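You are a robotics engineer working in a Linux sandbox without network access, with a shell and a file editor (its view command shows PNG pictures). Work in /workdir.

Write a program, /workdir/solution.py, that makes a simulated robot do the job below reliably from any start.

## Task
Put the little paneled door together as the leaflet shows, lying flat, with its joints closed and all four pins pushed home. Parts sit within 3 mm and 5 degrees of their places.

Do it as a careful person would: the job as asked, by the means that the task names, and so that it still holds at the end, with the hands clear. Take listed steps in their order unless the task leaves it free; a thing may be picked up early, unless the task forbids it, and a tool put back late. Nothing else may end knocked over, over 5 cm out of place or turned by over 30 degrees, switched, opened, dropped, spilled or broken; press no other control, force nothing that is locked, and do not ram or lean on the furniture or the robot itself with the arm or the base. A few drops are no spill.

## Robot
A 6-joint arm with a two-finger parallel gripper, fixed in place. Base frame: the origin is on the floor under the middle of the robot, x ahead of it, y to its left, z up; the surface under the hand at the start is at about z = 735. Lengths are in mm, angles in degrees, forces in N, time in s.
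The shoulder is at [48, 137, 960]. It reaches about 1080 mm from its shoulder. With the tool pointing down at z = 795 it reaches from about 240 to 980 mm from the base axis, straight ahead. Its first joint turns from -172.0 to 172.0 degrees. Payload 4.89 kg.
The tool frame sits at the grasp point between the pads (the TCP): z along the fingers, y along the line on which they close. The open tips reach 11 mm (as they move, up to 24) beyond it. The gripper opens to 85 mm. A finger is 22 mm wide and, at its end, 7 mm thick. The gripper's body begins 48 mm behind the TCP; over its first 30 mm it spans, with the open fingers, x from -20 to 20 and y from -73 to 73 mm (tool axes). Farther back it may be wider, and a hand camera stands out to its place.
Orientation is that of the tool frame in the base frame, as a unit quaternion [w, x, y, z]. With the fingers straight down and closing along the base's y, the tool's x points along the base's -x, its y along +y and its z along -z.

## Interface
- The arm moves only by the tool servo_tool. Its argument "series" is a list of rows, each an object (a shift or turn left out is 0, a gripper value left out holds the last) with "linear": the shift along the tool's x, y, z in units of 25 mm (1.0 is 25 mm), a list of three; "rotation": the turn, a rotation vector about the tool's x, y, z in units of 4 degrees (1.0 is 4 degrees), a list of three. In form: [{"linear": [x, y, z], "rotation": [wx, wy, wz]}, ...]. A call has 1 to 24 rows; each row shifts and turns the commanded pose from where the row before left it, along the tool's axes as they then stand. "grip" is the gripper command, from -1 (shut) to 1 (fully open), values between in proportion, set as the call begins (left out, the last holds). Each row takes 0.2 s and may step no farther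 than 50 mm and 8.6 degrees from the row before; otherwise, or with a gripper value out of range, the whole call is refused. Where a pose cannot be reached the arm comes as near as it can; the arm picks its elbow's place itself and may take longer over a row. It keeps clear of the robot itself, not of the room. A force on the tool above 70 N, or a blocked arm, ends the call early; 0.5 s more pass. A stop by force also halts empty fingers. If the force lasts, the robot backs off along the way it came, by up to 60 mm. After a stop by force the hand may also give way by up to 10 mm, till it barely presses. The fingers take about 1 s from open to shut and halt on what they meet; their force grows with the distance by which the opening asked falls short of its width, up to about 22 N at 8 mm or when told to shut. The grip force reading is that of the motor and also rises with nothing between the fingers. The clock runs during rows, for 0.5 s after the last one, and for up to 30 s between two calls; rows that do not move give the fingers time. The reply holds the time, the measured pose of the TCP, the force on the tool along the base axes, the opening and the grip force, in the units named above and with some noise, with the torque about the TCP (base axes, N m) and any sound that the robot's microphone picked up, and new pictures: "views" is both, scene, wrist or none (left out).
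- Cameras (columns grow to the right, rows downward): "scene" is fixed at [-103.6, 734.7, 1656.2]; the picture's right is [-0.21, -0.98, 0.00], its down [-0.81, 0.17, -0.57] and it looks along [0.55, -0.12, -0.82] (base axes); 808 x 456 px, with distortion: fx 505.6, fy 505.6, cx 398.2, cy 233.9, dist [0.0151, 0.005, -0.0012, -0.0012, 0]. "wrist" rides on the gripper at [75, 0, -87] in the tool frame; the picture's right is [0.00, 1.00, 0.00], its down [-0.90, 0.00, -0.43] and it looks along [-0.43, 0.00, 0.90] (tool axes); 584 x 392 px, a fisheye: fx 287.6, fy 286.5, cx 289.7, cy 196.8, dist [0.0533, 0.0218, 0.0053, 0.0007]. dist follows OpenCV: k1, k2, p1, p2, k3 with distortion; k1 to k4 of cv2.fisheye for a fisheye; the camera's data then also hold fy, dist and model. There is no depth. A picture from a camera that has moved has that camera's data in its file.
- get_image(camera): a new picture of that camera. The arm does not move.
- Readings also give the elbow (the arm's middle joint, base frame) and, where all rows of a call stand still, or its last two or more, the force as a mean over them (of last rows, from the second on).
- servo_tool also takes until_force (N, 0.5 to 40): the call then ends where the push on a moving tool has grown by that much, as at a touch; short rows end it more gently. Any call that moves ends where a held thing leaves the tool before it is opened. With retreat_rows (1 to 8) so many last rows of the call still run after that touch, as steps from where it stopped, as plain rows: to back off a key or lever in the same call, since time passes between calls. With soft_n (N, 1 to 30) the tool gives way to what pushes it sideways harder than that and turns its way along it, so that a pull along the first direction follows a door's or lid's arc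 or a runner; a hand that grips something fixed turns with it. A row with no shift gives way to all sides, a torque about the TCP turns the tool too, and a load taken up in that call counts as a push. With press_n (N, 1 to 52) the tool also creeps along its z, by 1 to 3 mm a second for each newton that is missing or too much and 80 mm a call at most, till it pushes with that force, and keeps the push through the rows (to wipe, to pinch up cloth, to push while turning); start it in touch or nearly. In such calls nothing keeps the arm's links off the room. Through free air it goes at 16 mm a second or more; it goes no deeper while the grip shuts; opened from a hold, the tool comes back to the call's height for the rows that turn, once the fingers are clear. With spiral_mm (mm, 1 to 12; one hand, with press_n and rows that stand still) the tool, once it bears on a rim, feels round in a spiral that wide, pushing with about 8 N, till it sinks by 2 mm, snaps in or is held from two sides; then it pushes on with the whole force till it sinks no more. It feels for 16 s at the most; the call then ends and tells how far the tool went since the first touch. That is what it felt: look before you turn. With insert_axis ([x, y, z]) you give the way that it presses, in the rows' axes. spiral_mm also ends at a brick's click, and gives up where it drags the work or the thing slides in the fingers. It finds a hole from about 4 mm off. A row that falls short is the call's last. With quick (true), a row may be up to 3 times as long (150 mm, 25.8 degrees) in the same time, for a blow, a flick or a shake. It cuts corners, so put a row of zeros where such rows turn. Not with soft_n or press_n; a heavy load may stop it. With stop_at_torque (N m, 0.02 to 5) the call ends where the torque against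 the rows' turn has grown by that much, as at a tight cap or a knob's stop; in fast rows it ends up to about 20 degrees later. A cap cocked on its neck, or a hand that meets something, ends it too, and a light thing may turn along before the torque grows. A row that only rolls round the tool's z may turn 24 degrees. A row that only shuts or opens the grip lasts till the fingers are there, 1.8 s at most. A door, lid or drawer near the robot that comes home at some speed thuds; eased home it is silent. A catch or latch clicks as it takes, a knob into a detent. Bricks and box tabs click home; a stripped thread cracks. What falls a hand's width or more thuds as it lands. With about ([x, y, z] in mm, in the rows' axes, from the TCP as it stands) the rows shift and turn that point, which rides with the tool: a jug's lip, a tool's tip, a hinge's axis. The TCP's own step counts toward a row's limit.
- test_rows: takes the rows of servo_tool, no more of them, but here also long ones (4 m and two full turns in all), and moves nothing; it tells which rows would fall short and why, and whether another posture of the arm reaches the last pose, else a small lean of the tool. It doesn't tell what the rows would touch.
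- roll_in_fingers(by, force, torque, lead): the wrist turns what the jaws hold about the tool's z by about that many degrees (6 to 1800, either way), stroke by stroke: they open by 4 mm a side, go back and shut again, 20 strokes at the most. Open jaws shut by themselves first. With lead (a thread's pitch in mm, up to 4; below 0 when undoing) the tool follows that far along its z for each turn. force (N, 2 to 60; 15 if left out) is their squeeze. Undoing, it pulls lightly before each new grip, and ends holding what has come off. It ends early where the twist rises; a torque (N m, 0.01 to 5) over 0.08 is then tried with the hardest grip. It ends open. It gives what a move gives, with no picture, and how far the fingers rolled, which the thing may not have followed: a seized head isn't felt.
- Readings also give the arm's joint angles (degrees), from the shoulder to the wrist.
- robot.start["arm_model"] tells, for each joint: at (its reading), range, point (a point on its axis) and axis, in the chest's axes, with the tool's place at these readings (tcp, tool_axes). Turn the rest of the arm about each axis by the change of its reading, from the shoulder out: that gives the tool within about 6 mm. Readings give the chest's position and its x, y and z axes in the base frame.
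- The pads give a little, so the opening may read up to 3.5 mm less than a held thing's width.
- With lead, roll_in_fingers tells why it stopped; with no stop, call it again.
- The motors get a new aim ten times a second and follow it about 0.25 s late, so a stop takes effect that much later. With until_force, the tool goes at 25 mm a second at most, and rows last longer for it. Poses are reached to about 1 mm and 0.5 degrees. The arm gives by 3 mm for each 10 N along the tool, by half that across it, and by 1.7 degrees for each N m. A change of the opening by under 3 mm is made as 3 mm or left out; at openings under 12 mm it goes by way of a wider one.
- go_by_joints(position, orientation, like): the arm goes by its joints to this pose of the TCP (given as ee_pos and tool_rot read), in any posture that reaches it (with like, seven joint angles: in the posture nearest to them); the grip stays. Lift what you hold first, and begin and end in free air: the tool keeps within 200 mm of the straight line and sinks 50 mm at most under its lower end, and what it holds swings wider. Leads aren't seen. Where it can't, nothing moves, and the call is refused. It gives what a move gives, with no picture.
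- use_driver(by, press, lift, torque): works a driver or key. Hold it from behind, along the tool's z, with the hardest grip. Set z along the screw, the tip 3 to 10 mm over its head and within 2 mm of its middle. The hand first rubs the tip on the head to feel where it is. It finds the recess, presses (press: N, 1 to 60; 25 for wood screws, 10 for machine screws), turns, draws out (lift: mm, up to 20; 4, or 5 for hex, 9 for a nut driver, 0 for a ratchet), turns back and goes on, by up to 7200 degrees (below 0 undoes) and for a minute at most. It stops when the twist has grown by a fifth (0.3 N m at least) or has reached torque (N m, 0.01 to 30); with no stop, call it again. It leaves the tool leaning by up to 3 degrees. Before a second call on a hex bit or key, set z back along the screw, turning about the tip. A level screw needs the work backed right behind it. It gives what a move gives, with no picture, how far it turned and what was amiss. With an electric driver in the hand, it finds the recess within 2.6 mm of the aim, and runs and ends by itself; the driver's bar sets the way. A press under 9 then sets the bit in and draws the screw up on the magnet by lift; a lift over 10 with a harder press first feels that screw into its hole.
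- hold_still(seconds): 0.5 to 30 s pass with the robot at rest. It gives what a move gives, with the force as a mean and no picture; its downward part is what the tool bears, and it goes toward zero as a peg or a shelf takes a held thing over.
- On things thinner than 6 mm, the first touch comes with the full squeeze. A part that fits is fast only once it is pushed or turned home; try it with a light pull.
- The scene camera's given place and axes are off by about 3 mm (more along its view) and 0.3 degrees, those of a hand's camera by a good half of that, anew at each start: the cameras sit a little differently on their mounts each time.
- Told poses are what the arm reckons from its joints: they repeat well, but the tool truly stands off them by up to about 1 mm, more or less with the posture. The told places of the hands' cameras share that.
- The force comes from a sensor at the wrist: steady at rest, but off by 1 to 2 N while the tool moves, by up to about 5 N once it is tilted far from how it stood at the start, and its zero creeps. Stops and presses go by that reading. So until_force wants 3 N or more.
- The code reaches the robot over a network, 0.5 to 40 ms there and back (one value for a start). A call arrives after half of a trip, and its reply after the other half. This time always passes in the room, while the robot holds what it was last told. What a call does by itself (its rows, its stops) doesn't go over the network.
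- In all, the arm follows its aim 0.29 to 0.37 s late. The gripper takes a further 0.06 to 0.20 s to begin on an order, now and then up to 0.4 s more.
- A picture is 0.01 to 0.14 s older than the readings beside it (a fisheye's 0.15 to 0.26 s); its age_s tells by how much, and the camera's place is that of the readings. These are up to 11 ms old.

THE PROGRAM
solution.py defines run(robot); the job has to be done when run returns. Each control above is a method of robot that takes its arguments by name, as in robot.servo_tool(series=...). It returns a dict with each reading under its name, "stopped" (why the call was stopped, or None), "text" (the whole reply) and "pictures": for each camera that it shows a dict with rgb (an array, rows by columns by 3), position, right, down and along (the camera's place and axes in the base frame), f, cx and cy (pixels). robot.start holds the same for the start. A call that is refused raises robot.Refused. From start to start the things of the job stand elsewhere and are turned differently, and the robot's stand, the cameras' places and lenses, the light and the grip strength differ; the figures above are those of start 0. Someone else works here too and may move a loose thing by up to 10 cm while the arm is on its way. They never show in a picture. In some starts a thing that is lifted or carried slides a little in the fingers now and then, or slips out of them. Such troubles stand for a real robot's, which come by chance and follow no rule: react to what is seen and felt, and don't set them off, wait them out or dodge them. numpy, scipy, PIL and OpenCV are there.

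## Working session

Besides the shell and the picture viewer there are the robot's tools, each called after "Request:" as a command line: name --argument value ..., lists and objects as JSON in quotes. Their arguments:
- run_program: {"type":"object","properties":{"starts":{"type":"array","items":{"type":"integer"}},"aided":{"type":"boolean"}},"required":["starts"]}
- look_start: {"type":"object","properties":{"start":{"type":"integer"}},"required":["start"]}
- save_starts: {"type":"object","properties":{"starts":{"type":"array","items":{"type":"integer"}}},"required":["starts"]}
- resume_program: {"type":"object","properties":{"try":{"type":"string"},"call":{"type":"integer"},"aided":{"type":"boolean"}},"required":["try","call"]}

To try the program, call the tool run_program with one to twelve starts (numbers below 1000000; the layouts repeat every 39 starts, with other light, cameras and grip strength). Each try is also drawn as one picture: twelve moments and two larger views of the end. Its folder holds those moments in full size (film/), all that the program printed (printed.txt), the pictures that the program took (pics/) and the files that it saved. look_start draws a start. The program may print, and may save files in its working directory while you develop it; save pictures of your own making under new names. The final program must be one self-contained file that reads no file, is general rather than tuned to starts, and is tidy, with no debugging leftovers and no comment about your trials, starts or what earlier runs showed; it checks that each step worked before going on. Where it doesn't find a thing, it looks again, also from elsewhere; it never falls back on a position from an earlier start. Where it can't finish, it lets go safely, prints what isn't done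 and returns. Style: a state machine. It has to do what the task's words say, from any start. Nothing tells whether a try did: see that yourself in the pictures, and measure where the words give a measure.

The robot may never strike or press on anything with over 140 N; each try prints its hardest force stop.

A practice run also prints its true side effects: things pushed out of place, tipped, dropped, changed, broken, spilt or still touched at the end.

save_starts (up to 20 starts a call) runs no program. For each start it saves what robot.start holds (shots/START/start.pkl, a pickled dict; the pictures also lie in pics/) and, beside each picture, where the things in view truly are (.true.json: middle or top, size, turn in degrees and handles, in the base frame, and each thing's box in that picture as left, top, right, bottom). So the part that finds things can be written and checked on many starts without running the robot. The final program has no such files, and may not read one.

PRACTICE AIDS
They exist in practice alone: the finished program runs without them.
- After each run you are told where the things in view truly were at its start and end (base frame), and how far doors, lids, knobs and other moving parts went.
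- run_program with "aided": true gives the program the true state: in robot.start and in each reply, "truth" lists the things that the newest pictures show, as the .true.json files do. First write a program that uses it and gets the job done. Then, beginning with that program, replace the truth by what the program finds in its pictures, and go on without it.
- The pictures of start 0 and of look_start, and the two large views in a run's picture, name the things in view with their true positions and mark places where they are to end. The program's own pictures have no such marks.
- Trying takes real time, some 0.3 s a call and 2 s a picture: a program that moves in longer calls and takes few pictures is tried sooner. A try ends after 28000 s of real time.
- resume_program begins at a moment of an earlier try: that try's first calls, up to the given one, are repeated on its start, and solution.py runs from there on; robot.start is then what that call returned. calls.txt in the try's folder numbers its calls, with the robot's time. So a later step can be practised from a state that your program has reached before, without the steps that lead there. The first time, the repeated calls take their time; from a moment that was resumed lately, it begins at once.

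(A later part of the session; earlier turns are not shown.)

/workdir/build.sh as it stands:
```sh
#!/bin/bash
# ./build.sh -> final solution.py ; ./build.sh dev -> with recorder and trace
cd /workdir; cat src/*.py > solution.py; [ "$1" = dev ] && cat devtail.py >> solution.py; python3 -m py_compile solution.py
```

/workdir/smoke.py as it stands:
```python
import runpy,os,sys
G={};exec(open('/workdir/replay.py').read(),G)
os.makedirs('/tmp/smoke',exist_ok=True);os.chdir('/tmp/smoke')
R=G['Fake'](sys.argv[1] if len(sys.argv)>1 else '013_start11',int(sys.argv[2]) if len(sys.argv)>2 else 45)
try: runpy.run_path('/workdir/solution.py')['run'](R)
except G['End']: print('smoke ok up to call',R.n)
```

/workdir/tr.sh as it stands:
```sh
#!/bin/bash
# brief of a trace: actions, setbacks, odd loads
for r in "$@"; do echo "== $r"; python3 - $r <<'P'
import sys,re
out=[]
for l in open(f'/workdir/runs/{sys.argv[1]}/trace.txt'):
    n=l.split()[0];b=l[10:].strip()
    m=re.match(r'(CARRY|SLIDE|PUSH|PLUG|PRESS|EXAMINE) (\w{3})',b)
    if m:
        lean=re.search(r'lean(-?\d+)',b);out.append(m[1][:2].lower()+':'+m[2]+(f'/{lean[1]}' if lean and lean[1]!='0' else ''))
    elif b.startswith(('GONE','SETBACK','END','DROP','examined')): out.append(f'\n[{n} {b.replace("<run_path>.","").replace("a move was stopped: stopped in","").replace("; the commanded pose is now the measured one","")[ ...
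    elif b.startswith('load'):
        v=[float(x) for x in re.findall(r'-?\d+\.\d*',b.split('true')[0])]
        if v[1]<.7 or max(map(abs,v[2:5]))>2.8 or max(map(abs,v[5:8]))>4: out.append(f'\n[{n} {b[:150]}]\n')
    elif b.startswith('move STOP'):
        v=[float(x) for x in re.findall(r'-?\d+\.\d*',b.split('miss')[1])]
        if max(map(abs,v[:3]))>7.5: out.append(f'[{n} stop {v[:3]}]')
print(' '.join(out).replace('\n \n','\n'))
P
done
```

```bash
cd /workdir; cat src/70_hands.py src/80_job.py
```

```text
# ----------------------------------------------------------------------------------------------
# Handling
# ----------------------------------------------------------------------------------------------

TOUCH, SLIDE_FORCE, PLUG_FORCE = 5.0, 11.0, 10.0


def between_pads(held):
    """The pose of a pin in the tool's frame once the pads have brought it into the plane between them."""
    head, axis = held([0, 0, PIN_HEAD]) * [1, 0, 1], unit(held.axes[:, 2] * [1, 0, 1])
    return Pose(head - PIN_HEAD * axis, np.stack([np.cross([0, 1, 0], axis), [0, 1, 0], axis], 1))


class Worker:
    """Looks at, carries and pushes things, and checks each of these as it goes."""

    def __init__(self, robot):
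        self.arm, self.bench = Arm(robot), Bench()
        self.planner = Planner(self.bench, self.arm.kinematics)
        self.grasp = None

    def go(self, *goals, **options):
        if not self.arm.move(*goals, **options):
            raise Setback(f"a move ended early ({self.arm.hindrance})")

    def travel(self, goal):
        """Goes over the things to a raised hand, with a load or else with open fingers."""
        if self.grasp:
            self.go(*self.planner.route(self.arm.aim, goal, self.grasp), pace=25)
            self.check_hold()
        else:
            self.go(*self.planner.route(self.arm.aim, goal), opening=FULL_OPENING)

    def view(self):
        picture = self.arm.picture()
        return View(picture, self.arm.pose, self.arm.opening, self.bench.mount)

    def look(self, hand, *wanted):
        """Brings what is known up to date from a picture there; the wanted things must show in it."""
        self.travel(hand)
        if self.arm.opening < FULL_OPENING - 3:
            self.arm.grip(FULL_OPENING)
        view = self.view()
        gone = self.bench.update([view])
        gone += [thing for thing in wanted if not credible(thing.likeness, thing) and thing not in gone]
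        if gone:
            self.bench.forget(*gone)
            raise Setback(f"the {gone[0].kind.name} is not where it was")
        return view

    def look_at(self, thing, hand=None):
        """Looks at a thing from that hand, or from another if there is none that looks down on it."""
        if hand is None or unit(hand(CAMERA_PLACE) - thing.middle)[2] < 0.65:
            hand = self.planner.vantage(thing.middle, lambda eye: unit(eye)[2] - norm(eye) / 150)
        self.look(hand, thing)

    def examine(self, guess):
        """Fits a guessed thing anew in close pictures from three sides, and takes it up if they bear it out."""
        bench, middle, views, eyes = self.bench, guess.middle, [], []
        for _ in range(3):
            hand = self.planner.vantage(middle, lambda eye: min([1.0] + [norm(unit(eye) - other) for other in eyes])
                                        - norm(eye) / 400)
            self.travel(hand)
            views.append(self.view())
            eyes.append(unit(hand(CAMERA_PLACE) - middle))
        score, thing = bench.fit_pin(middle, views) if guess.kind is PIN else bench.fit_part(guess.kind, guess.pose, views)
        if credible(score, thing):
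            bench.admit(score, thing)

    def check_hold(self):
        if not self.arm.holds(self.grasp.width):
            raise Setback(f"the {self.grasp.thing.kind.name} is not in the fingers")

    def approach(self, hand, opening):
        """Comes down from hovering along the fingers, feeling for the last of the way."""
        if norm(self.arm.aim.p - hand.backed(HOVER).p) > 12 or abs(wrap(self.arm.aim.turn - hand.turn)) > 8:
            self.travel(hand.backed(HOVER))
        self.go(hand.backed(45), opening=opening)
        self.go(hand, guard=TOUCH + 2, pace=12)

    def withdraw(self):
        self.go(self.arm.aim.backed(HOVER))

    def take(self, grasp):
        """Looks at a thing once more and closes the fingers on it; False if the plan no longer holds."""
        thing = grasp.thing
        self.look_at(thing, grasp.hand.backed(HOVER))
        hand = grasp.hand.carried(grasp.stance, thing.stance)
        if (abs(wrap(hand.turn - grasp.hand.turn)) > 25 or not self.planner.works_at(hand)
                or self.planner.judge(hand, grasp.opening, grasp.width, [thing])[1]):
            return False
        self.approach(hand, grasp.opening)
        self.arm.grip(0)
        grasp.hand, grasp.stance, grasp.held = hand, thing.stance, hand.inverse() * thing.pose
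        if grasp.rough:
            grasp.width = max(self.arm.opening, 7.5)
        elif thing.kind is PIN:
            grasp.held = between_pads(grasp.held)
        self.grasp, thing.slot, thing.socket = grasp, None, None
        self.check_hold()
        return True

    def lift(self):
        self.go(self.arm.aim.shifted(CARRY_HEIGHT * UP), pace=15)
        self.check_hold()

    def let_go(self):
        """Opens the fingers and draws them back; the thing is taken to stay as it was held."""
        grasp, self.grasp = self.grasp, None
        thing, pose = grasp.thing, self.arm.pose * grasp.held
        if thing.kind is PIN and pose.tilt > 15:
            thing.pose, thing.freedom = Pose([*pose.p[:2], grasp.target.pose.p[2]], pose.axes), LEANING
        else:
            thing.pose = flat(*pose.p[:2], BENCH_HEIGHT, pose.yaw)
            thing.freedom = STANDING if thing.kind is PIN else LEVEL
        self.arm.grip(grasp.opening)
        self.withdraw()

    def set_down(self, hand):
        """Lowers the load until the bench bears it."""
        self.travel(hand.shifted(CARRY_HEIGHT * UP))
        self.arm.move(hand.shifted(-2 * UP), guard=TOUCH, pace=8)
        self.check_hold()
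        if self.arm.pose.p[2] - hand.p[2] > (25 if self.grasp.thing.freedom is PERCHED else 12):
            raise Setback(f"something is under the {self.grasp.thing.kind.name}")

    def carry(self, grasp):
        """Moves a thing to the grasp's target on the bench; one that may topple or roll has to be found anew."""
        thing = grasp.thing
        if self.take(grasp):
            self.lift()
            self.set_down(grasp.release)
            self.let_go()
            if thing.upended:
                self.bench.forget(thing)
            elif thing.freedom is LEANING:
                self.bench.forget(thing)
                self.examine(thing)
            else:
                self.look_at(thing, self.arm.aim)

    def slide(self, grasp, slot):
        """Slides a part that lies before its slot into it, in the fingers."""
        part, bench = grasp.thing, self.bench
        if not self.take(grasp):
            return
        frame = bench.frame_of(slot)
        across, along = frame.axes[:, 0], frame.axes[:, 1]
        goal = grasp.hand.carried(part.pose, slot.nearest(frame, part, slot.push_length))
        beyond = 0.0 if slot.push_length else bench.overtravel()
        for aside in (0.0, 1.4, -1.4, 2.8, -2.8):
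            short = (goal.p - self.arm.pose.p) @ along + 4 * (aside != 0)
            self.arm.move(goal.shifted(aside * across - short * along), guard=SLIDE_FORCE, pace=4)
            self.arm.move(goal.shifted(aside * across + beyond * along), guard=SLIDE_FORCE, pace=6)
            self.check_hold()
            jammed = (goal.p - self.arm.pose.p) @ along > 9
            if not jammed:
                break
        self.let_go()
        self.look_at(part, self.arm.aim)
        if jammed:
            raise Setback(f"the {part.kind.name} does not slide in")

    def push(self, thing, hand, way, distance, opening):
        """Pushes a flat part with the fingertips, from the hand that just touches it."""
        start = hand.shifted(-8 * way)
        self.approach(start, opening)
        self.arm.move(hand.shifted(distance * way), guard=SLIDE_FORCE, pace=6)
        thing.pose = Pose(thing.pose.p + way * max(0.0, (self.arm.pose.p - hand.p) @ way), thing.pose.axes)
        self.go(self.arm.aim.shifted(-5 * way))
        self.withdraw()
        self.look_at(thing)

    def plug(self, grasp):
        """Puts a pin into the hole at the grasp's target."""
        if not self.take(grasp):
            return
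        pin, (owner, index) = grasp.thing, grasp.target.socket
        self.lift()
        self.travel(setting(grasp.held, grasp.release.turn, owner.mouth(index) + 36 * UP))
        sight = self.measure_pin(owner)
        depth = self.probe(owner.mouth(index))
        if depth < 6:
            down = -self.arm.pose.axes[2]
            way = sight if sight @ down > 0.5 else down
            grasp.held.p -= way * depth / (way @ down)
            self.feel_for_hole(owner.mouth(index))
        self.let_go()
        self.bench.seat(pin, (owner, index))
        self.look_at(pin, self.arm.aim)

    def measure_pin(self, owner):
        """Sees in one picture where the held pin's tip and its hole are.

        Gives the line of sight to the tip, in the tool's frame; along it the picture tells little.
        """
        grasp, view = self.grasp, self.view()
        pin, held = grasp.thing, grasp.held
        pin.pose, pin.freedom = self.arm.pose * held, PINCHED
        refine(pin, [view], self.bench.besides(pin), (10, 8, 6, 4, 3, 3), 2.5)
        seen = self.arm.pose.inverse() * pin.pose
        sight = unit(seen.p - self.arm.pose.local(view.frame.p))
        grasp.held = seen if angle_between(held, seen) > 7 else Pose(seen.p + sight * (sight @ (held.p - seen.p)), held.axes)
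        if not self.bench.follow(owner, [view]):
            raise Setback(f"the {owner.kind.name} is not where it was")
        return sight

    def probe(self, spot):
        """Lowers the held pin gently onto a spot of a part's top; gives how deep its tip went in."""
        grasp = self.grasp
        above = setting(grasp.held, grasp.release.turn, spot + 6 * UP)
        if self.arm.aim.p[2] < above.p[2]:
            self.go(self.arm.aim.at_height(above.p[2]))
        self.arm.settle(above)
        room = min(PIN_SHANK + 7.5, fingertip_height(above, grasp.width) - spot[2])
        self.arm.move(self.arm.aim.shifted(-room * UP), guard=PLUG_FORCE, pace=1.5)
        self.check_hold()
        return spot[2] - self.arm.pose(grasp.held.p)[2]

    def feel_for_hole(self, mouth):
        """Probes before and behind a hole's mouth until the held pin sinks in."""
        for aside in (0.0, 2.2, -2.2, 4.4, -4.4, 6.6, -6.6):
            depth = self.probe(mouth + aside * about_z(self.arm.aim.turn)[:, 0])
            if depth > 5.5:
                return
            if depth > 2.5:
                raise Setback("the pin turns in the fingers")
        raise Setback("the pin does not go into its hole")

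    def press(self, pin):
        """Pushes a pin down with the shut fingertips, and feels whether it is home."""
        owner, index = pin.socket
        top = owner.mouth(index) + (PIN_LENGTH - PIN_SHANK) * UP
        hand = self.planner.pressing(top)
        self.travel(hand.backed(HOVER))
        self.arm.grip(0)
        self.go(hand.shifted(22 * UP))
        for force in (18.0, 28.0, 40.0):
            self.arm.move(hand.shifted(-(4 + 0.3 * force) * UP), guard=force, pace=4)
            proud = self.arm.pose.p[2] - hand.p[2]
            self.go(self.arm.aim.shifted((8 + 0.3 * force) * UP))
            if proud < 2.0:
                break
        self.go(hand.shifted(22 * UP), hand.backed(HOVER))
        if proud < -3.5:
            self.bench.forget(pin)
            raise Setback("a pin is not in its hole")
        pin.pose.p[2] = top[2] - PIN_LENGTH + proud * (proud > 3.5)
        pin.slot = pin.socket if proud < 3.5 else None

    def put_back(self):
        """Puts a lifted part back where it lay flat, and anything else on free mat."""
        grasp, hand = self.grasp, self.grasp.hand
        if grasp.thing.freedom is not LEVEL:
            grasp.blockers = []
            spots = [spot for spot in self.planner.parking(grasp.thing) if not spot.socket]
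            if self.planner.aim(grasp, spots, self.bench.things) is not None:
                hand = grasp.release
        self.go(self.arm.aim.at_height(max(self.arm.aim.p[2], grasp.hand.p[2] + CARRY_HEIGHT)))
        self.set_down(hand)

    def come_clear(self):
        """After a setback: puts down what is still held, lets go, and raises the hand."""
        grasp = self.grasp
        if grasp:
            if self.arm.holds(grasp.width) and self.arm.pose.p[2] > grasp.hand.p[2] + 3:
                    self.put_back()
            self.grasp = None
            self.bench.forget(grasp.thing)
            self.arm.grip(grasp.opening)
        low = BENCH_HEIGHT + 110 - self.arm.aim.p[2]
        if low > 0:
            self.arm.move(self.arm.aim.backed(low / np.cos(np.radians(min(abs(self.arm.aim.lean), 45)))))


# ----------------------------------------------------------------------------------------------
# The job
# ----------------------------------------------------------------------------------------------

# The camera's x, y and z over the door's home, and the hand's turn and lean.
SURVEY = [(0, -170, 380, 0, -15), (-240, -150, 300, 25, -10), (-200, -120, 280, -80, -20), (0, -60, 210, 0, -10),
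          (0, -260, 250, 0, -10), (200, -120, 280, 80, -20), (240, -150, 300, -25, -10)]
WIDER_SURVEY = [(-330, -260, 240, 40, 0), (-330, -60, 260, 0, 25), (-60, -110, 330, 70, 10), (-90, -30, 300, -90, -10),
                (90, -30, 300, 90, -10), (310, 0, 280, 0, 10), (300, -270, 240, -40, 0)]


class State(enum.Enum):
    LOCATE = "finding the work place"
    SURVEY = "finding the parts"
    RECOVER = "laying a fallen part flat"
    HINGE_STILE = "laying the hinge stile against the batten"
    RAILS = "fitting the three rails"
    HINGE_PINS = "pinning the hinge side"
    PANELS = "sliding in the two panels"
    KNOB_STILE = "fitting the knob stile"
    KNOB_PINS = "pinning the knob side"
    INSPECT = "checking the door"
    DONE = "done"


class Job:
    """The state machine.  Each handler does one action, or finds its step done, and names the next state."""

    PATIENCE, MAX_ACTIONS = 10, 400

    def __init__(self, robot):
        self.robot = robot
        self.worker = Worker(robot)
        self.arm, self.bench, self.planner = self.worker.arm, self.worker.bench, self.worker.planner
        self.inspected = False
        self.handlers = {
            State.LOCATE: self.locate,
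            State.SURVEY: self.survey,
            State.RECOVER: self.recover,
            State.HINGE_STILE: lambda: self.fit_parts([HINGE_SLOT], State.RAILS),
            State.RAILS: lambda: self.fit_parts(RAIL_SLOTS, State.HINGE_PINS),
            State.HINGE_PINS: lambda: self.fit_pins(HINGE_STILE, State.PANELS),
            State.PANELS: lambda: self.fit_parts(PANEL_SLOTS, State.KNOB_STILE),
            State.KNOB_STILE: lambda: self.fit_parts([KNOB_SLOT], State.KNOB_PINS),
            State.KNOB_PINS: lambda: self.fit_pins(KNOB_STILE, State.INSPECT),
            State.INSPECT: self.inspect,
        }

    def run(self):
        """Runs until the door is done, or until PATIENCE setbacks have come with no progress between them."""
        state, setbacks, least_left = State.LOCATE, 0, np.inf
        for _ in range(self.MAX_ACTIONS):
            try:
                state = self.handlers[state]()
            except Exception as trouble:  # whatever went wrong, the hand must come clear
                print(f"While {state.value}: {trouble}.")
                with contextlib.suppress(self.robot.Refused):
                    self.worker.come_clear()
                self.inspected, setbacks = False, setbacks + 1
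                if setbacks == self.PATIENCE:
                    break
                state = State.SURVEY if self.bench.home else State.LOCATE
            if len(self.undone()) < least_left:
                setbacks, least_left = 0, len(self.undone())
            if state is State.DONE:
                print("The door is put together.")
                return
        print("Not done:", ", ".join(self.undone()))

    def undone(self):
        parts = [slot.kind.name for slot in [HINGE_SLOT] + SLOTS if not self.bench.part_in(slot)]
        return parts + ["pin"] * (STOCK[PIN] - sum(pin.slot is not None for pin in self.bench.all(PIN)))

    def camera_at(self, frame, x, y, z, turn, lean):
        """The hand that has its camera there, or as near to there as the arm reaches."""
        place, base = frame([x, y, z]), self.arm.kinematics.base
        outward = unit((place - base) * [1, 1, 0])
        hands = [Hand(place, frame.yaw + 90 + turn + twist, lean).placing(CAMERA_PLACE, place + shift * outward)
                 for twist in (0, 30, -30) for shift in sorted(range(-300, 301, 10), key=abs)]
        return next((hand for hand in hands if self.arm.kinematics.reaches(hand) and (
            self.bench.leaflet is None or min(self.planner.gaps([hand], FULL_OPENING).values()) > 10)), None)

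    def locate(self):
        """Finds the job's green mat with the scene camera, and the batten on it from high above."""
        bench, base = self.bench, self.arm.kinematics.base
        scene = View(self.robot.get_image(camera="scene")["pictures"]["scene"])
        room = Chart(flat(0, 0, BENCH_HEIGHT), (-1200, 1400), (-1300, 1300), 10.0)
        green = cv2.GaussianBlur(room.layers([scene], ["mat"], 0.0)["mat"], (0, 0), 15)
        middle = room.points[green > 0.6 * green.max()].mean(0)
        frame = flat(*middle, self.arm.kinematics.bearing(middle) - 90)
        bench.chart, views = Chart(frame, (-450, 450), (-400, 400), 2.0), []
        for x, y in ((0, -40), (-140, 20), (140, 20), (0, -200), (0, 140)):
            hand = self.camera_at(frame, x, y, 410, 0, -15)
            if hand:
                self.worker.go(hand, opening=FULL_OPENING)
                views.append(self.worker.view())
                bench.search(views, LIKELY, [HINGE_STILE, BATTEN])
            if bench.all(BATTEN):
                bench.adopt(base)
                bench.leaflet = Thing(LEAFLET, bench.home * flat(0, 60))
                return State.SURVEY
        raise Setback("the batten is not to be seen")

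    def survey(self):
        """Finds every part, from further places if need be, and settles what is in doubt."""
        bench, views = self.bench, []
        for places, least in ((SURVEY, LIKELY), (WIDER_SURVEY, UNLIKELY)):
            for hand in filter(None, (self.camera_at(bench.home, *place) for place in places)):
                self.worker.travel(hand)
                views.append(self.worker.view())
            if bench.mount is None:
                self.measure_camera(views)
            bench.update(views)
            bench.forget(*bench.doubtful())
            bench.search(views, PLAIN)
            for kind in STOCK:
                self.find(kind, views, least)
            bench.map_room(views)
            if bench.fallen():
                return State.RECOVER
            if not bench.missing() and not bench.doubtful():
                break
        if set(bench.missing()) - {PIN}:
            raise Setback(f"the {bench.missing()[0].name} is not to be seen")
        for rail in bench.all(END_RAIL):
            self.examine_groove(rail)
        return State.HINGE_STILE

    def measure_camera(self, views):
        """Measures how the camera sits on the hand from the flat parts, which all the pictures share."""
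        bench = self.bench
        bench.search(views, LIKELY)
        bench.mount = calibrate(bench.things, views)
        bench.adopt(self.arm.kinematics.base)
        bench.find_leaflet(views)
        bench.things = bench.all(BATTEN)
        self.arm.centre_on_pads(np.clip(np.median([pad_offset(view) for view in views]), -1.5, 1.5))

    def find(self, kind, views, least):
        """Follows up the guesses at missing things of a kind; all but a plainly upright pin get a close look."""
        bench = self.bench
        for score, thing in bench.guesses(kind, views, least) if kind in bench.missing() else ():
            if score > PLAIN and thing.pose.tilt < 15 and thing.freedom in (STANDING, SOCKETED):
                bench.admit(score, thing)
            elif bench.has_room_for(thing):
                with contextlib.suppress(NoVantage):
                    self.worker.examine(thing)

    def recover(self):
        """Takes a part that has come to rest on other things, or on its edge, one action further."""
        if not self.bench.fallen():
            return State.SURVEY
        part = max(self.bench.fallen(), key=lambda thing: thing.middle[2])
        self.park(part, [thing for thing in self.bench.besides(part) if thing.distance(part.bulk).min() < 4])
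        return State.RECOVER

    def examine_groove(self, rail):
        """Looks at an end rail from the side until it is clear which side has the groove."""
        for side in (1, -1, 1):
            if rail.groove_evidence > 0.9 or rail.slot:
                return
            outward = side * rail.pose.axes[:, 1]
            self.worker.look(self.planner.vantage(rail.middle + 21 * outward,
                                                  lambda eye: 200 * (eye @ outward) / (eye @ eye)), rail)

    def fit_parts(self, slots, following):
        """Takes the flat parts of one of the leaflet's steps one action further."""
        bench = self.bench
        choices = [(slot, part, bench.in_lane(slot, part), slot.lined_up(bench.frame_of(slot), part))
                   for slot in slots if not bench.part_in(slot) for part in bench.all(slot.kind) if part.slot is None]
        choices = [choice for choice in choices if choice[3] or not bench.joined(choice[1])]
        if not choices:
            return following
        slot, part, in_way, lined_up = min(choices, key=lambda choice: (
            not choice[3], len(choice[2]), norm(bench.home.local(choice[1].pose.p) - choice[0].pose.p)))
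        if in_way:
            self.park(in_way[0])
        elif lined_up:
            self.advance(part, slot)
        else:
            self.bring(part, [Target(pose) for pose in slot.poses(bench.frame_of(slot), slot.run_up)])
        return State.HINGE_STILE

    def advance(self, part, slot):
        """Moves a part that lies before its slot further in: in the fingers where they have room."""
        frame, grasp = self.bench.frame_of(slot), None
        if slot.error(frame, part)[1] > slot.push_length + 6:
            grasp = self.planner.transfer(part, [Target(slot.nearest(frame, part, slot.push_length))])
        if grasp is None:
            self.push_home(part, slot)
        elif grasp.blockers:
            self.park(grasp.blockers[0], (part,))
        else:
            self.worker.slide(grasp, slot)

    def push_home(self, part, slot):
        """Pushes a part the rest of the way into its slot with the fingertips."""
        bench, frame = self.bench, self.bench.frame_of(slot)
        short, way = slot.error(frame, part)[1], frame.axes[:, 1]
        opening = min(FULL_OPENING, 2 * slot.half_width - 40)
        hand, in_way = self.planner.shove(part, way, short, opening)
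        if not hand:
            raise Setback(f"the {part.kind.name} cannot be reached to push it in")
        if in_way:
            return self.park(in_way[0], (part,))
        self.worker.push(part, hand, way, short + (0.3 if part.kind is PANEL else bench.overtravel()), opening)
        frame = bench.frame_of(slot)
        if slot.error(frame, part)[1] > short - 1 and part.slot is None:
            if not slot.seats(frame, part, slack=1.5):
                raise Setback(f"the {part.kind.name} does not go further in")
            part.slot = slot

    def fit_pins(self, kind, following):
        """Takes the pins of one stile one action further."""
        bench = self.bench
        for index, rail_slot in enumerate(PINNED_SLOTS):
            hole = Target.hole(bench.one(kind), index)
            pin = bench.pin_in(hole.socket)
            if pin is None and not bench.loose_pins():
                raise Setback("a pin is not to be seen")
            if pin is None:
                self.bring(min(bench.loose_pins(), key=lambda pin: norm(pin.pose.p - hole.pose.p)), [hole])
                return State.HINGE_STILE
            if pin.slot is None:
                self.worker.press(pin)
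                if pin.slot is None:
                    joint = KNOB_SLOT if kind is KNOB_STILE else rail_slot
                    self.push_home(bench.part_in(joint), joint)
                    raise Setback("a pin does not go home")
                return State.HINGE_STILE
        return following

    def bring(self, thing, targets, fixed=(), parking=False):
        """Moves a thing to one of the targets, or does the first thing that this calls for."""
        grasp = self.planner.transfer(thing, targets, fixed)
        if grasp is None and thing.kind is not PIN and not self.planner.grasps(thing, fixed):
            self.rake(thing, fixed)
        elif grasp is None and not parking:
            self.park(thing, fixed)
        elif grasp is None:
            raise Setback(f"there is no way to move the {thing.kind.name}")
        elif grasp.blockers:
            self.park(grasp.blockers[0], (thing, *fixed))
        elif grasp.target.socket:
            self.worker.plug(grasp)
        else:
            self.worker.carry(grasp)

    def park(self, thing, fixed=()):
        """Gets a thing out of the way; a pin that cannot be stood up from where it is gets a better place to lie."""
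        targets = self.planner.parking(thing)
        if thing.kind is PIN and not self.planner.transfer(thing, targets, fixed):
            targets = self.planner.layings(thing)
        self.bring(thing, targets, fixed, parking=True)

    def rake(self, thing, fixed):
        """Draws a flat part that lies beyond the reach of a grasp nearer with the fingertips."""
        inward = unit((self.arm.kinematics.base - thing.pose.p) * [1, 1, 0])
        ways = [sign * thing.pose.axes[:, axis] for axis in (0, 1) for sign in (1, -1)]
        for way, distance in itertools.product(sorted(ways, key=lambda way: -way @ inward)[:2], (70, 45, 20)):
            swept = np.vstack([thing.bulk + along * way for along in np.linspace(8, distance + 8, 8)])
            in_way = [other for other in self.bench.obstacles(thing) if other.distance(swept).min() < 2]
            hand, beside = self.planner.shove(thing, way, distance, 36)
            in_way += beside
            if hand and set(self.bench.loose()).difference(fixed).issuperset(in_way):
                return self.park(in_way[0], (thing, *fixed)) if in_way else self.worker.push(thing, hand, way, distance, 36)
        raise Setback(f"the {thing.kind.name} is out of reach")

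    def inspect(self):
        """Looks the finished door over from above, which also leaves the hand clear of it."""
        if self.inspected:
            return State.DONE
        for place in ((0, -90, 250, 0, -10), (0, -200, 300, 0, -10)):
            self.worker.look(self.camera_at(self.bench.home, *place))
        self.inspected = True
        return State.HINGE_STILE


def run(robot):
    Job(robot).run()
```

```bash
cd /workdir; export OMP_NUM_THREADS=1 OPENBLAS_NUM_THREADS=1; ./build.sh dev && python3 smoke.py 026_start28 30 | tail -5; cat droptail.py
```

```text
smoke ok up to call 30
def run(robot):
    R=_Rec(robot);J=Job(R);_trace(J,R,open('trace.txt','w'));W,B,P=J.worker,J.bench,J.planner
    rng=np.random.default_rng(SEED+int(robot.start['ee_pos'][0]*10));left={'flat':NFLAT,'pin':NPIN};lift=W.lift;last=[None]
    def lifted():
        lift();g=W.grasp;a=g.thing;key='pin' if a.kind is PIN else 'flat'
        if not left[key] or a is last[0] or a.freedom not in (LEVEL,STANDING,SOCKETED) or rng.random()<.3: return
        for k in range(60):
            under=[t for t in B.besides(a) if norm(t.pose.p[:2])<850 and t.kind is not BATTEN and (t.kind is not PIN or key=='flat')]
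            b=under[rng.integers(len(under))];d=b.kind.size[:2]+(12 if a.kind is PIN else 15);p=b.pose([*rng.uniform(-d,d),0])
            if not -250<B.home.local(p)[1]<-10: continue
            h=J.arm.aim;h=Hand([p[0],p[1],h.p[2]],h.turn+rng.uniform(-40,40),h.lean)
            if J.arm.kinematics.reaches(h) and min(P.gaps([h],60,None,[a],g.held(a.kind.bulk)).values())>3: break
        else: return
        W.travel(h);J.arm.grip(85);left[key]-=1;J.log('DROP',a.kind.name,'on',b.kind.name,np.round(B.home.local(p)[:2]));W.check_hold()
    W.lift=lifted
    J.run();J.log('END')
```

Request:
resume_program --try "028_start51" --call 341

```text
start 51: the program ran to its end; ended at 2321 s after 478 calls; force stops 0; side effects: none; picture: runs/031_start51/film.png
truly, at the start (base frame, mm): knob stile middle [467.0, 603.0, 756.0], turned 83.0 degrees; drilled end rail middle [424.0, 799.0, 746.0], turned -33.0 degrees; drilled end rail middle [697.0, 558.0, 746.0], turned 137.0 degrees; double-grooved rail middle [724.0, 396.0, 746.0], turned 127.0 degrees; raised panel middle [394.0, 964.0, 746.0], turned 138.0 degrees; raised panel middle [559.0, 423.0, 746.0], turned 177.0 degrees; walnut pin middle [418.0, 416.0, 751.0], turned 59.0 degrees; walnut pin middle [372.0, 858.0, 751.0], turned -35.0 degrees; walnut pin middle [226.0, 798.0, 751.0], turned -124.0 degrees; walnut pin middle [313.0, 964.0, 751.0], turned 33.0 degrees; turned spacer middle [688.0, 258.0, 755.0], turned -51.0 degrees; turned spacer middle [721.0, 192.0, 755.0], turned -51.0 degrees; large drill bushing middle [772.0, 301.0, 757.0], turned -51.0 degrees; small drill bushing middle [799.0, 268.0, 757.0], turned -51.0 degrees; medium drill bushing middle [794.0, 345.0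, 757.0], turned -51.0 degrees; bushing holder middle [803.0, 298.0, 748.0], turned -51.0 degrees
truly, at the end (base frame, mm): knob stile middle [475.0, 634.0, 756.0], turned 130.0 degrees; drilled end rail middle [472.0, 747.0, 746.0], turned -51.0 degrees; drilled end rail middle [584.0, 606.0, 746.0], turned 128.0 degrees; double-grooved rail middle [528.0, 677.0, 746.0], turned 129.0 degrees; raised panel middle [501.0, 712.0, 746.0], turned 129.0 degrees; raised panel middle [557.0, 642.0, 746.0], turned 128.0 degrees; walnut pin middle [631.0, 643.0, 753.0], turned 93.0 degrees; walnut pin middle [519.0, 784.0, 753.0], turned -57.0 degrees; walnut pin middle [433.0, 703.0, 764.0], turned -38.0 degrees; walnut pin middle [313.0, 964.0, 751.0], turned 33.0 degrees; hinge stile middle [579.0, 717.0, 746.0], turned -52.0 degrees; pin holder middle [268.0, 745.0, 750.0], turned -51.0 degrees; leaflet middle [739.0, 845.0, 868.0], turned -51.0 degrees
truly, parts that move: brown mailer right inner wall turns from 90 (shut) to 0 (open) degrees: -0 at the start, -0 to -0 on the way, -0 at the end; brown mailer right wall top turns from 90 (shut) to 0 (open) degrees: -0 at the start, -0 to -0 on the way, -0 at the end; brown mailer right outer wall turns from 90 (shut) to 0 (open) degrees: -0 at the start, -0 to -0 on the way, -0 at the end; brown mailer right back ear turns from 90 (shut) to 0 (open) degrees: 0 at the start, 0 to 0 on the way, 0 at the end; brown mailer right front ear turns from 90 (shut) to 0 (open) degrees: -0 at the start, -0 to -0 on the way, -0 at the end
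While fitting the knob stile: there is no way to move the pin.
While fitting the knob stile: there is no way to move the pin.
While fitting the knob stile: there is no way to move the pin.
While fitting the knob stile: there is no way to move the pin.
While fitting the knob stile: a move ended early (stopped in row 4: the force on the tool changed by as much as was asked; the commanded pose now lies on the row's line, as far along as the tool got).
While fitting the knob stile: there is no way to move the pin.
While fitting the knob stile: there is no way to move the pin.
While fitting the knob stile: there is no way to move the pin.
While fitting the knob stile: there is no way to move the pin.
While fitting the knob stile: there is no way to move the pin.
Not done: knob stile, pin, pin
```

```bash
cd /workdir; ./tr.sh 031_start51; grep -n -v -E "^\S+\s+(move|look|  )" runs/031_start51/trace.txt | head -80
```

```text
== 031_start51
ex:kno 
[24 examined knob stile(0.0,-131.8,-178.9d) L0.96]
 ex:pin 
[34 examined]
 ex:pin 
[41 examined pin(-82.4,-112.8,z0.0,t0) L0.76]
 ex:pin 
[63 examined pin(-82.4,-112.9,z0.0,t0) L0.71]
 pr:pin pr:pin 
[75 SETBACK there is no way to move the pin @ ['<lambda>', 'fit_parts', 'park', 'bring']]
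 ex:pin 
[96 examined pin(-82.6,-112.8,z0.0,t0) L0.72]
 ex:pin 
[118 examined pin(-82.2,-112.7,z0.0,t0) L0.75]
[118 SETBACK there is no way to move the pin @ ['<lambda>', 'fit_parts', 'park', 'bring']]
 ex:pin 
[139 examined pin(-82.8,-113.0,z0.0,t0) L0.73]
 ex:pin 
[161 examined pin(-82.3,-113.0,z0.0,t0) L0.75]
[161 SETBACK there is no way to move the pin @ ['<lambda>', 'fit_parts', 'park', 'bring']]
 ex:pin 
[185 examined]
 ex:pin 
[192 examined pin(-82.4,-112.8,z0.0,t0) L0.77]
 ex:pin 
[214 examined pin(-83.0,-112.9,z0.0,t0) L0.76]
[214 SETBACK there is no way to move the pin @ ['<lambda>', 'fit_parts', 'park', 'bring']]
 ex:pin 
[235 examined pin(-82.5,-112.8,z0.0,t0) L0.73]
 ex:pin 
[257 examined pin(-83.4,-113.2,z3.0,t0) L0.70]
 pl:pin 
[262 SETBACK a move ended early (stopped in row 4: the force on the tool changed by as much as was asked; the commanded pose now lies on the row's line, as]
 ex:pin 
[284 examined pin(-82.5,-112.7,z0.0,t0) L0.70]
 ex:pin 
[306 examined pin(-82.6,-112.8,z0.0,t0) L0.74]
[306 SETBACK there is no way to move the pin @ ['<lambda>', 'fit_parts', 'park', 'bring']]
 ex:pin 
[327 examined pin(-83.0,-112.9,z2.5,t0) L0.74]
 ex:pin 
[349 examined pin(-82.3,-112.5,z0.0,t0) L0.72]
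[349 SETBACK there is no way to move the pin @ ['<lambda>', 'fit_parts', 'park', 'bring']]
 ex:pin 
[370 examined pin(-82.4,-112.7,z0.0,t0) L0.76]
 ex:pin 
[392 examined pin(-82.3,-112.8,z0.0,t0) L0.71]
[392 SETBACK there is no way to move the pin @ ['<lambda>', 'fit_parts', 'park', 'bring']]
 ex:pin 
[413 examined pin(-82.6,-112.8,z0.0,t0) L0.73]
 ex:pin 
[435 examined pin(-82.3,-112.7,z0.0,t0) L0.76]
[435 SETBACK there is no way to move the pin @ ['<lambda>', 'fit_parts', 'park', 'bring']]
 ex:pin 
[456 examined pin(-83.1,-113.0,z2.5,t0) L0.72]
 ex:pin 
[478 examined pin(-82.5,-112.8,z0.0,t0) L0.76]
[478 SETBACK there is no way to move the pin @ ['<lambda>', 'fit_parts', 'park', 'bring']]
[478 END cpu 583]

1: 17  708s EXAMINE knob stile(-0.2,-131.9,-178.8d) L-
2: 24  754s   examined knob stile(0.0,-131.8,-178.9d) L0.96
3: 24  754s EXAMINE pin(-477.1,-119.0,z33.0,t180) L-
4: 34  799s   examined
5: 34  799s EXAMINE pin(-82.1,-112.7,z0.0,t0) L-
6: 41  816s   examined pin(-82.4,-112.8,z0.0,t0) L0.76
7: 56  850s EXAMINE pin(-82.1,-112.8,z0.0,t0) L-
8: 63  892s   examined pin(-82.4,-112.9,z0.0,t0) L0.71
9: 63  892s SURVEY mount [-0.16 -0.07 -5.02 -0.02  0.14  0.14] pads 0.65
10: 63  892s       batten(-0.0,32.7,0.0d) L1.00 
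11: 63  892s       hinge stile(-0.2,1.3,-0.1d) L0.99 SET 
12: 63  892s       pin holder(-216.1,-224.8,-0.2d) L0.99 
13: 63  892s       end rail(-90.0,-63.9,-90.1d) L0.98 SET g0.0
14: 63  892s       end rail(89.6,-62.0,90.0d) L0.99 SET g0.0
15: 63  892s       middle rail(-0.4,-63.8,90.0d) L1.00 SET 
16: 63  892s       panel(-45.3,-62.5,90.7d) L1.00 SET 
17: 63  892s       panel(45.2,-64.2,90.6d) L1.00 SET 
18: 63  892s       knob stile(-0.1,-132.0,-178.8d) L0.98 
19: 63  892s       pin(-358.3,-52.7,z0.0,t0) L0.96 
20: 63  892s       pin(89.8,-4.0,z1.6,t0) L0.95 
21: 63  892s       pin(-90.2,-3.5,z1.4,t0) L0.96 
22: 63  892s       pin(-82.4,-112.9,z0.0,t0) L0.71 
23: 63  892s PRESS pin(89.8,-4.0,z1.6,t0) L0.95
24: 65  900s     grip 0.0 13N
25: 67  904s     move ok miss [-0.5  0.1  9.3] F [ 0. -4. 16.] op0.0
26: 69  906s PRESS pin(-90.2,-3.5,z1.4,t0) L0.96
27: 71  910s     grip 0.0 19N
28: 73  914s     move ok miss [0.4 0.3 9.5] F [ 1. -4. 15.] op0.0
29: 75  916s SETBACK there is no way to move the pin @ ['<lambda>', 'fit_parts', 'park', 'bring']
30: 89  954s EXAMINE pin(-76.8,-138.0,z28.2,t89) L-
31: 96  986s   examined pin(-82.6,-112.8,z0.0,t0) L0.72
32:111 1020s EXAMINE pin(-76.1,-137.9,z28.9,t91) L-
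33:118 1064s   examined pin(-82.2,-112.7,z0.0,t0) L0.75
34:118 1064s SURVEY mount [-0.16 -0.07 -5.02 -0.02  0.14  0.14] pads 0.65
35:118 1064s       batten(-0.0,32.7,0.0d) L1.00 
36:118 1064s       hinge stile(0.0,1.4,-0.1d) L0.98 SET 
37:118 1064s       pin holder(-216.2,-224.6,-0.2d) L0.99 
38:118 1064s       end rail(-90.0,-63.7,-90.2d) L0.99 SET g0.0
39:118 1064s       end rail(89.7,-61.8,90.0d) L0.94 SET g0.0
40:118 1064s       middle rail(-0.4,-63.8,90.0d) L1.00 SET 
41:118 1064s       panel(-45.3,-62.5,90.7d) L1.00 SET 
42:118 1064s       panel(45.2,-64.2,90.6d) L1.00 SET 
43:118 1064s       knob stile(-0.0,-131.7,-178.8d) L0.97 
44:118 1064s       pin(-358.7,-52.7,z0.0,t0) L0.99 
45:118 1064s       pin(90.0,-3.8,z1.9,t0) L0.96 SET 
46:118 1064s       pin(-90.0,-3.5,z1.6,t0) L0.99 SET 
47:118 1064s       pin(-82.2,-112.7,z0.0,t0) L0.75 
48:118 1064s SETBACK there is no way to move the pin @ ['<lambda>', 'fit_parts', 'park', 'bring']
49:132 1106s EXAMINE pin(-76.6,-138.1,z28.7,t90) L-
50:139 1138s   examined pin(-82.8,-113.0,z0.0,t0) L0.73
51:154 1172s EXAMINE pin(-76.1,-138.0,z28.7,t90) L-
52:161 1217s   examined pin(-82.3,-113.0,z0.0,t0) L0.75
53:161 1217s SURVEY mount [-0.16 -0.07 -5.02 -0.02  0.14  0.14] pads 0.65
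54:161 1217s       batten(-0.0,32.7,0.0d) L1.00 
55:161 1217s       hinge stile(-0.1,1.1,-0.1d) L0.99 SET 
56:161 1217s       pin holder(-216.1,-224.6,-0.2d) L0.99 
57:161 1217s       end rail(-90.1,-64.1,-90.0d) L0.98 SET g0.0
58:161 1217s       end rail(90.2,-61.8,90.0d) L0.99 SET g0.0
59:161 1217s       middle rail(-0.4,-63.8,90.0d) L1.00 SET 
60:161 1217s       panel(-45.3,-62.5,90.7d) L1.00 SET 
61:161 1217s       panel(45.2,-64.2,90.6d) L0.91 SET 
62:161 1217s       knob stile(0.1,-132.0,-178.8d) L0.98 
63:161 1217s       pin(-358.4,-52.7,z0.0,t0) L0.97 
64:161 1217s       pin(89.9,-4.1,z1.8,t0) L0.99 SET 
65:161 1217s       pin(-90.1,-3.6,z1.7,t0) L0.99 SET 
66:161 1217s       pin(-82.3,-113.0,z0.0,t0) L0.75 
67:161 1217s SETBACK there is no way to move the pin @ ['<lambda>', 'fit_parts', 'park', 'bring']
68:175 1259s EXAMINE pin(-473.7,-119.1,z33.0,t180) L-
69:185 1310s   examined
70:185 1310s EXAMINE pin(-82.2,-112.6,z0.0,t0) L-
71:192 1327s   examined pin(-82.4,-112.8,z0.0,t0) L0.77
72:207 1361s EXAMINE pin(-76.3,-138.1,z28.7,t90) L-
73:214 1406s   examined pin(-83.0,-112.9,z0.0,t0) L0.76
74:214 1406s SURVEY mount [-0.16 -0.07 -5.02 -0.02  0.14  0.14] pads 0.65
75:214 1406s       batten(-0.0,32.7,0.0d) L1.00 
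76:214 1406s       hinge stile(-0.2,1.3,-0.2d) L0.98 SET 
77:214 1406s       pin holder(-216.2,-224.8,-0.2d) L0.99 
78:214 1406s       end rail(-90.1,-64.0,-90.1d) L0.92 SET g0.0
79:214 1406s       end rail(89.6,-61.7,89.9d) L0.99 SET g0.0
80:214 1406s       middle rail(-0.4,-63.8,90.0d) L1.00 SET 
```

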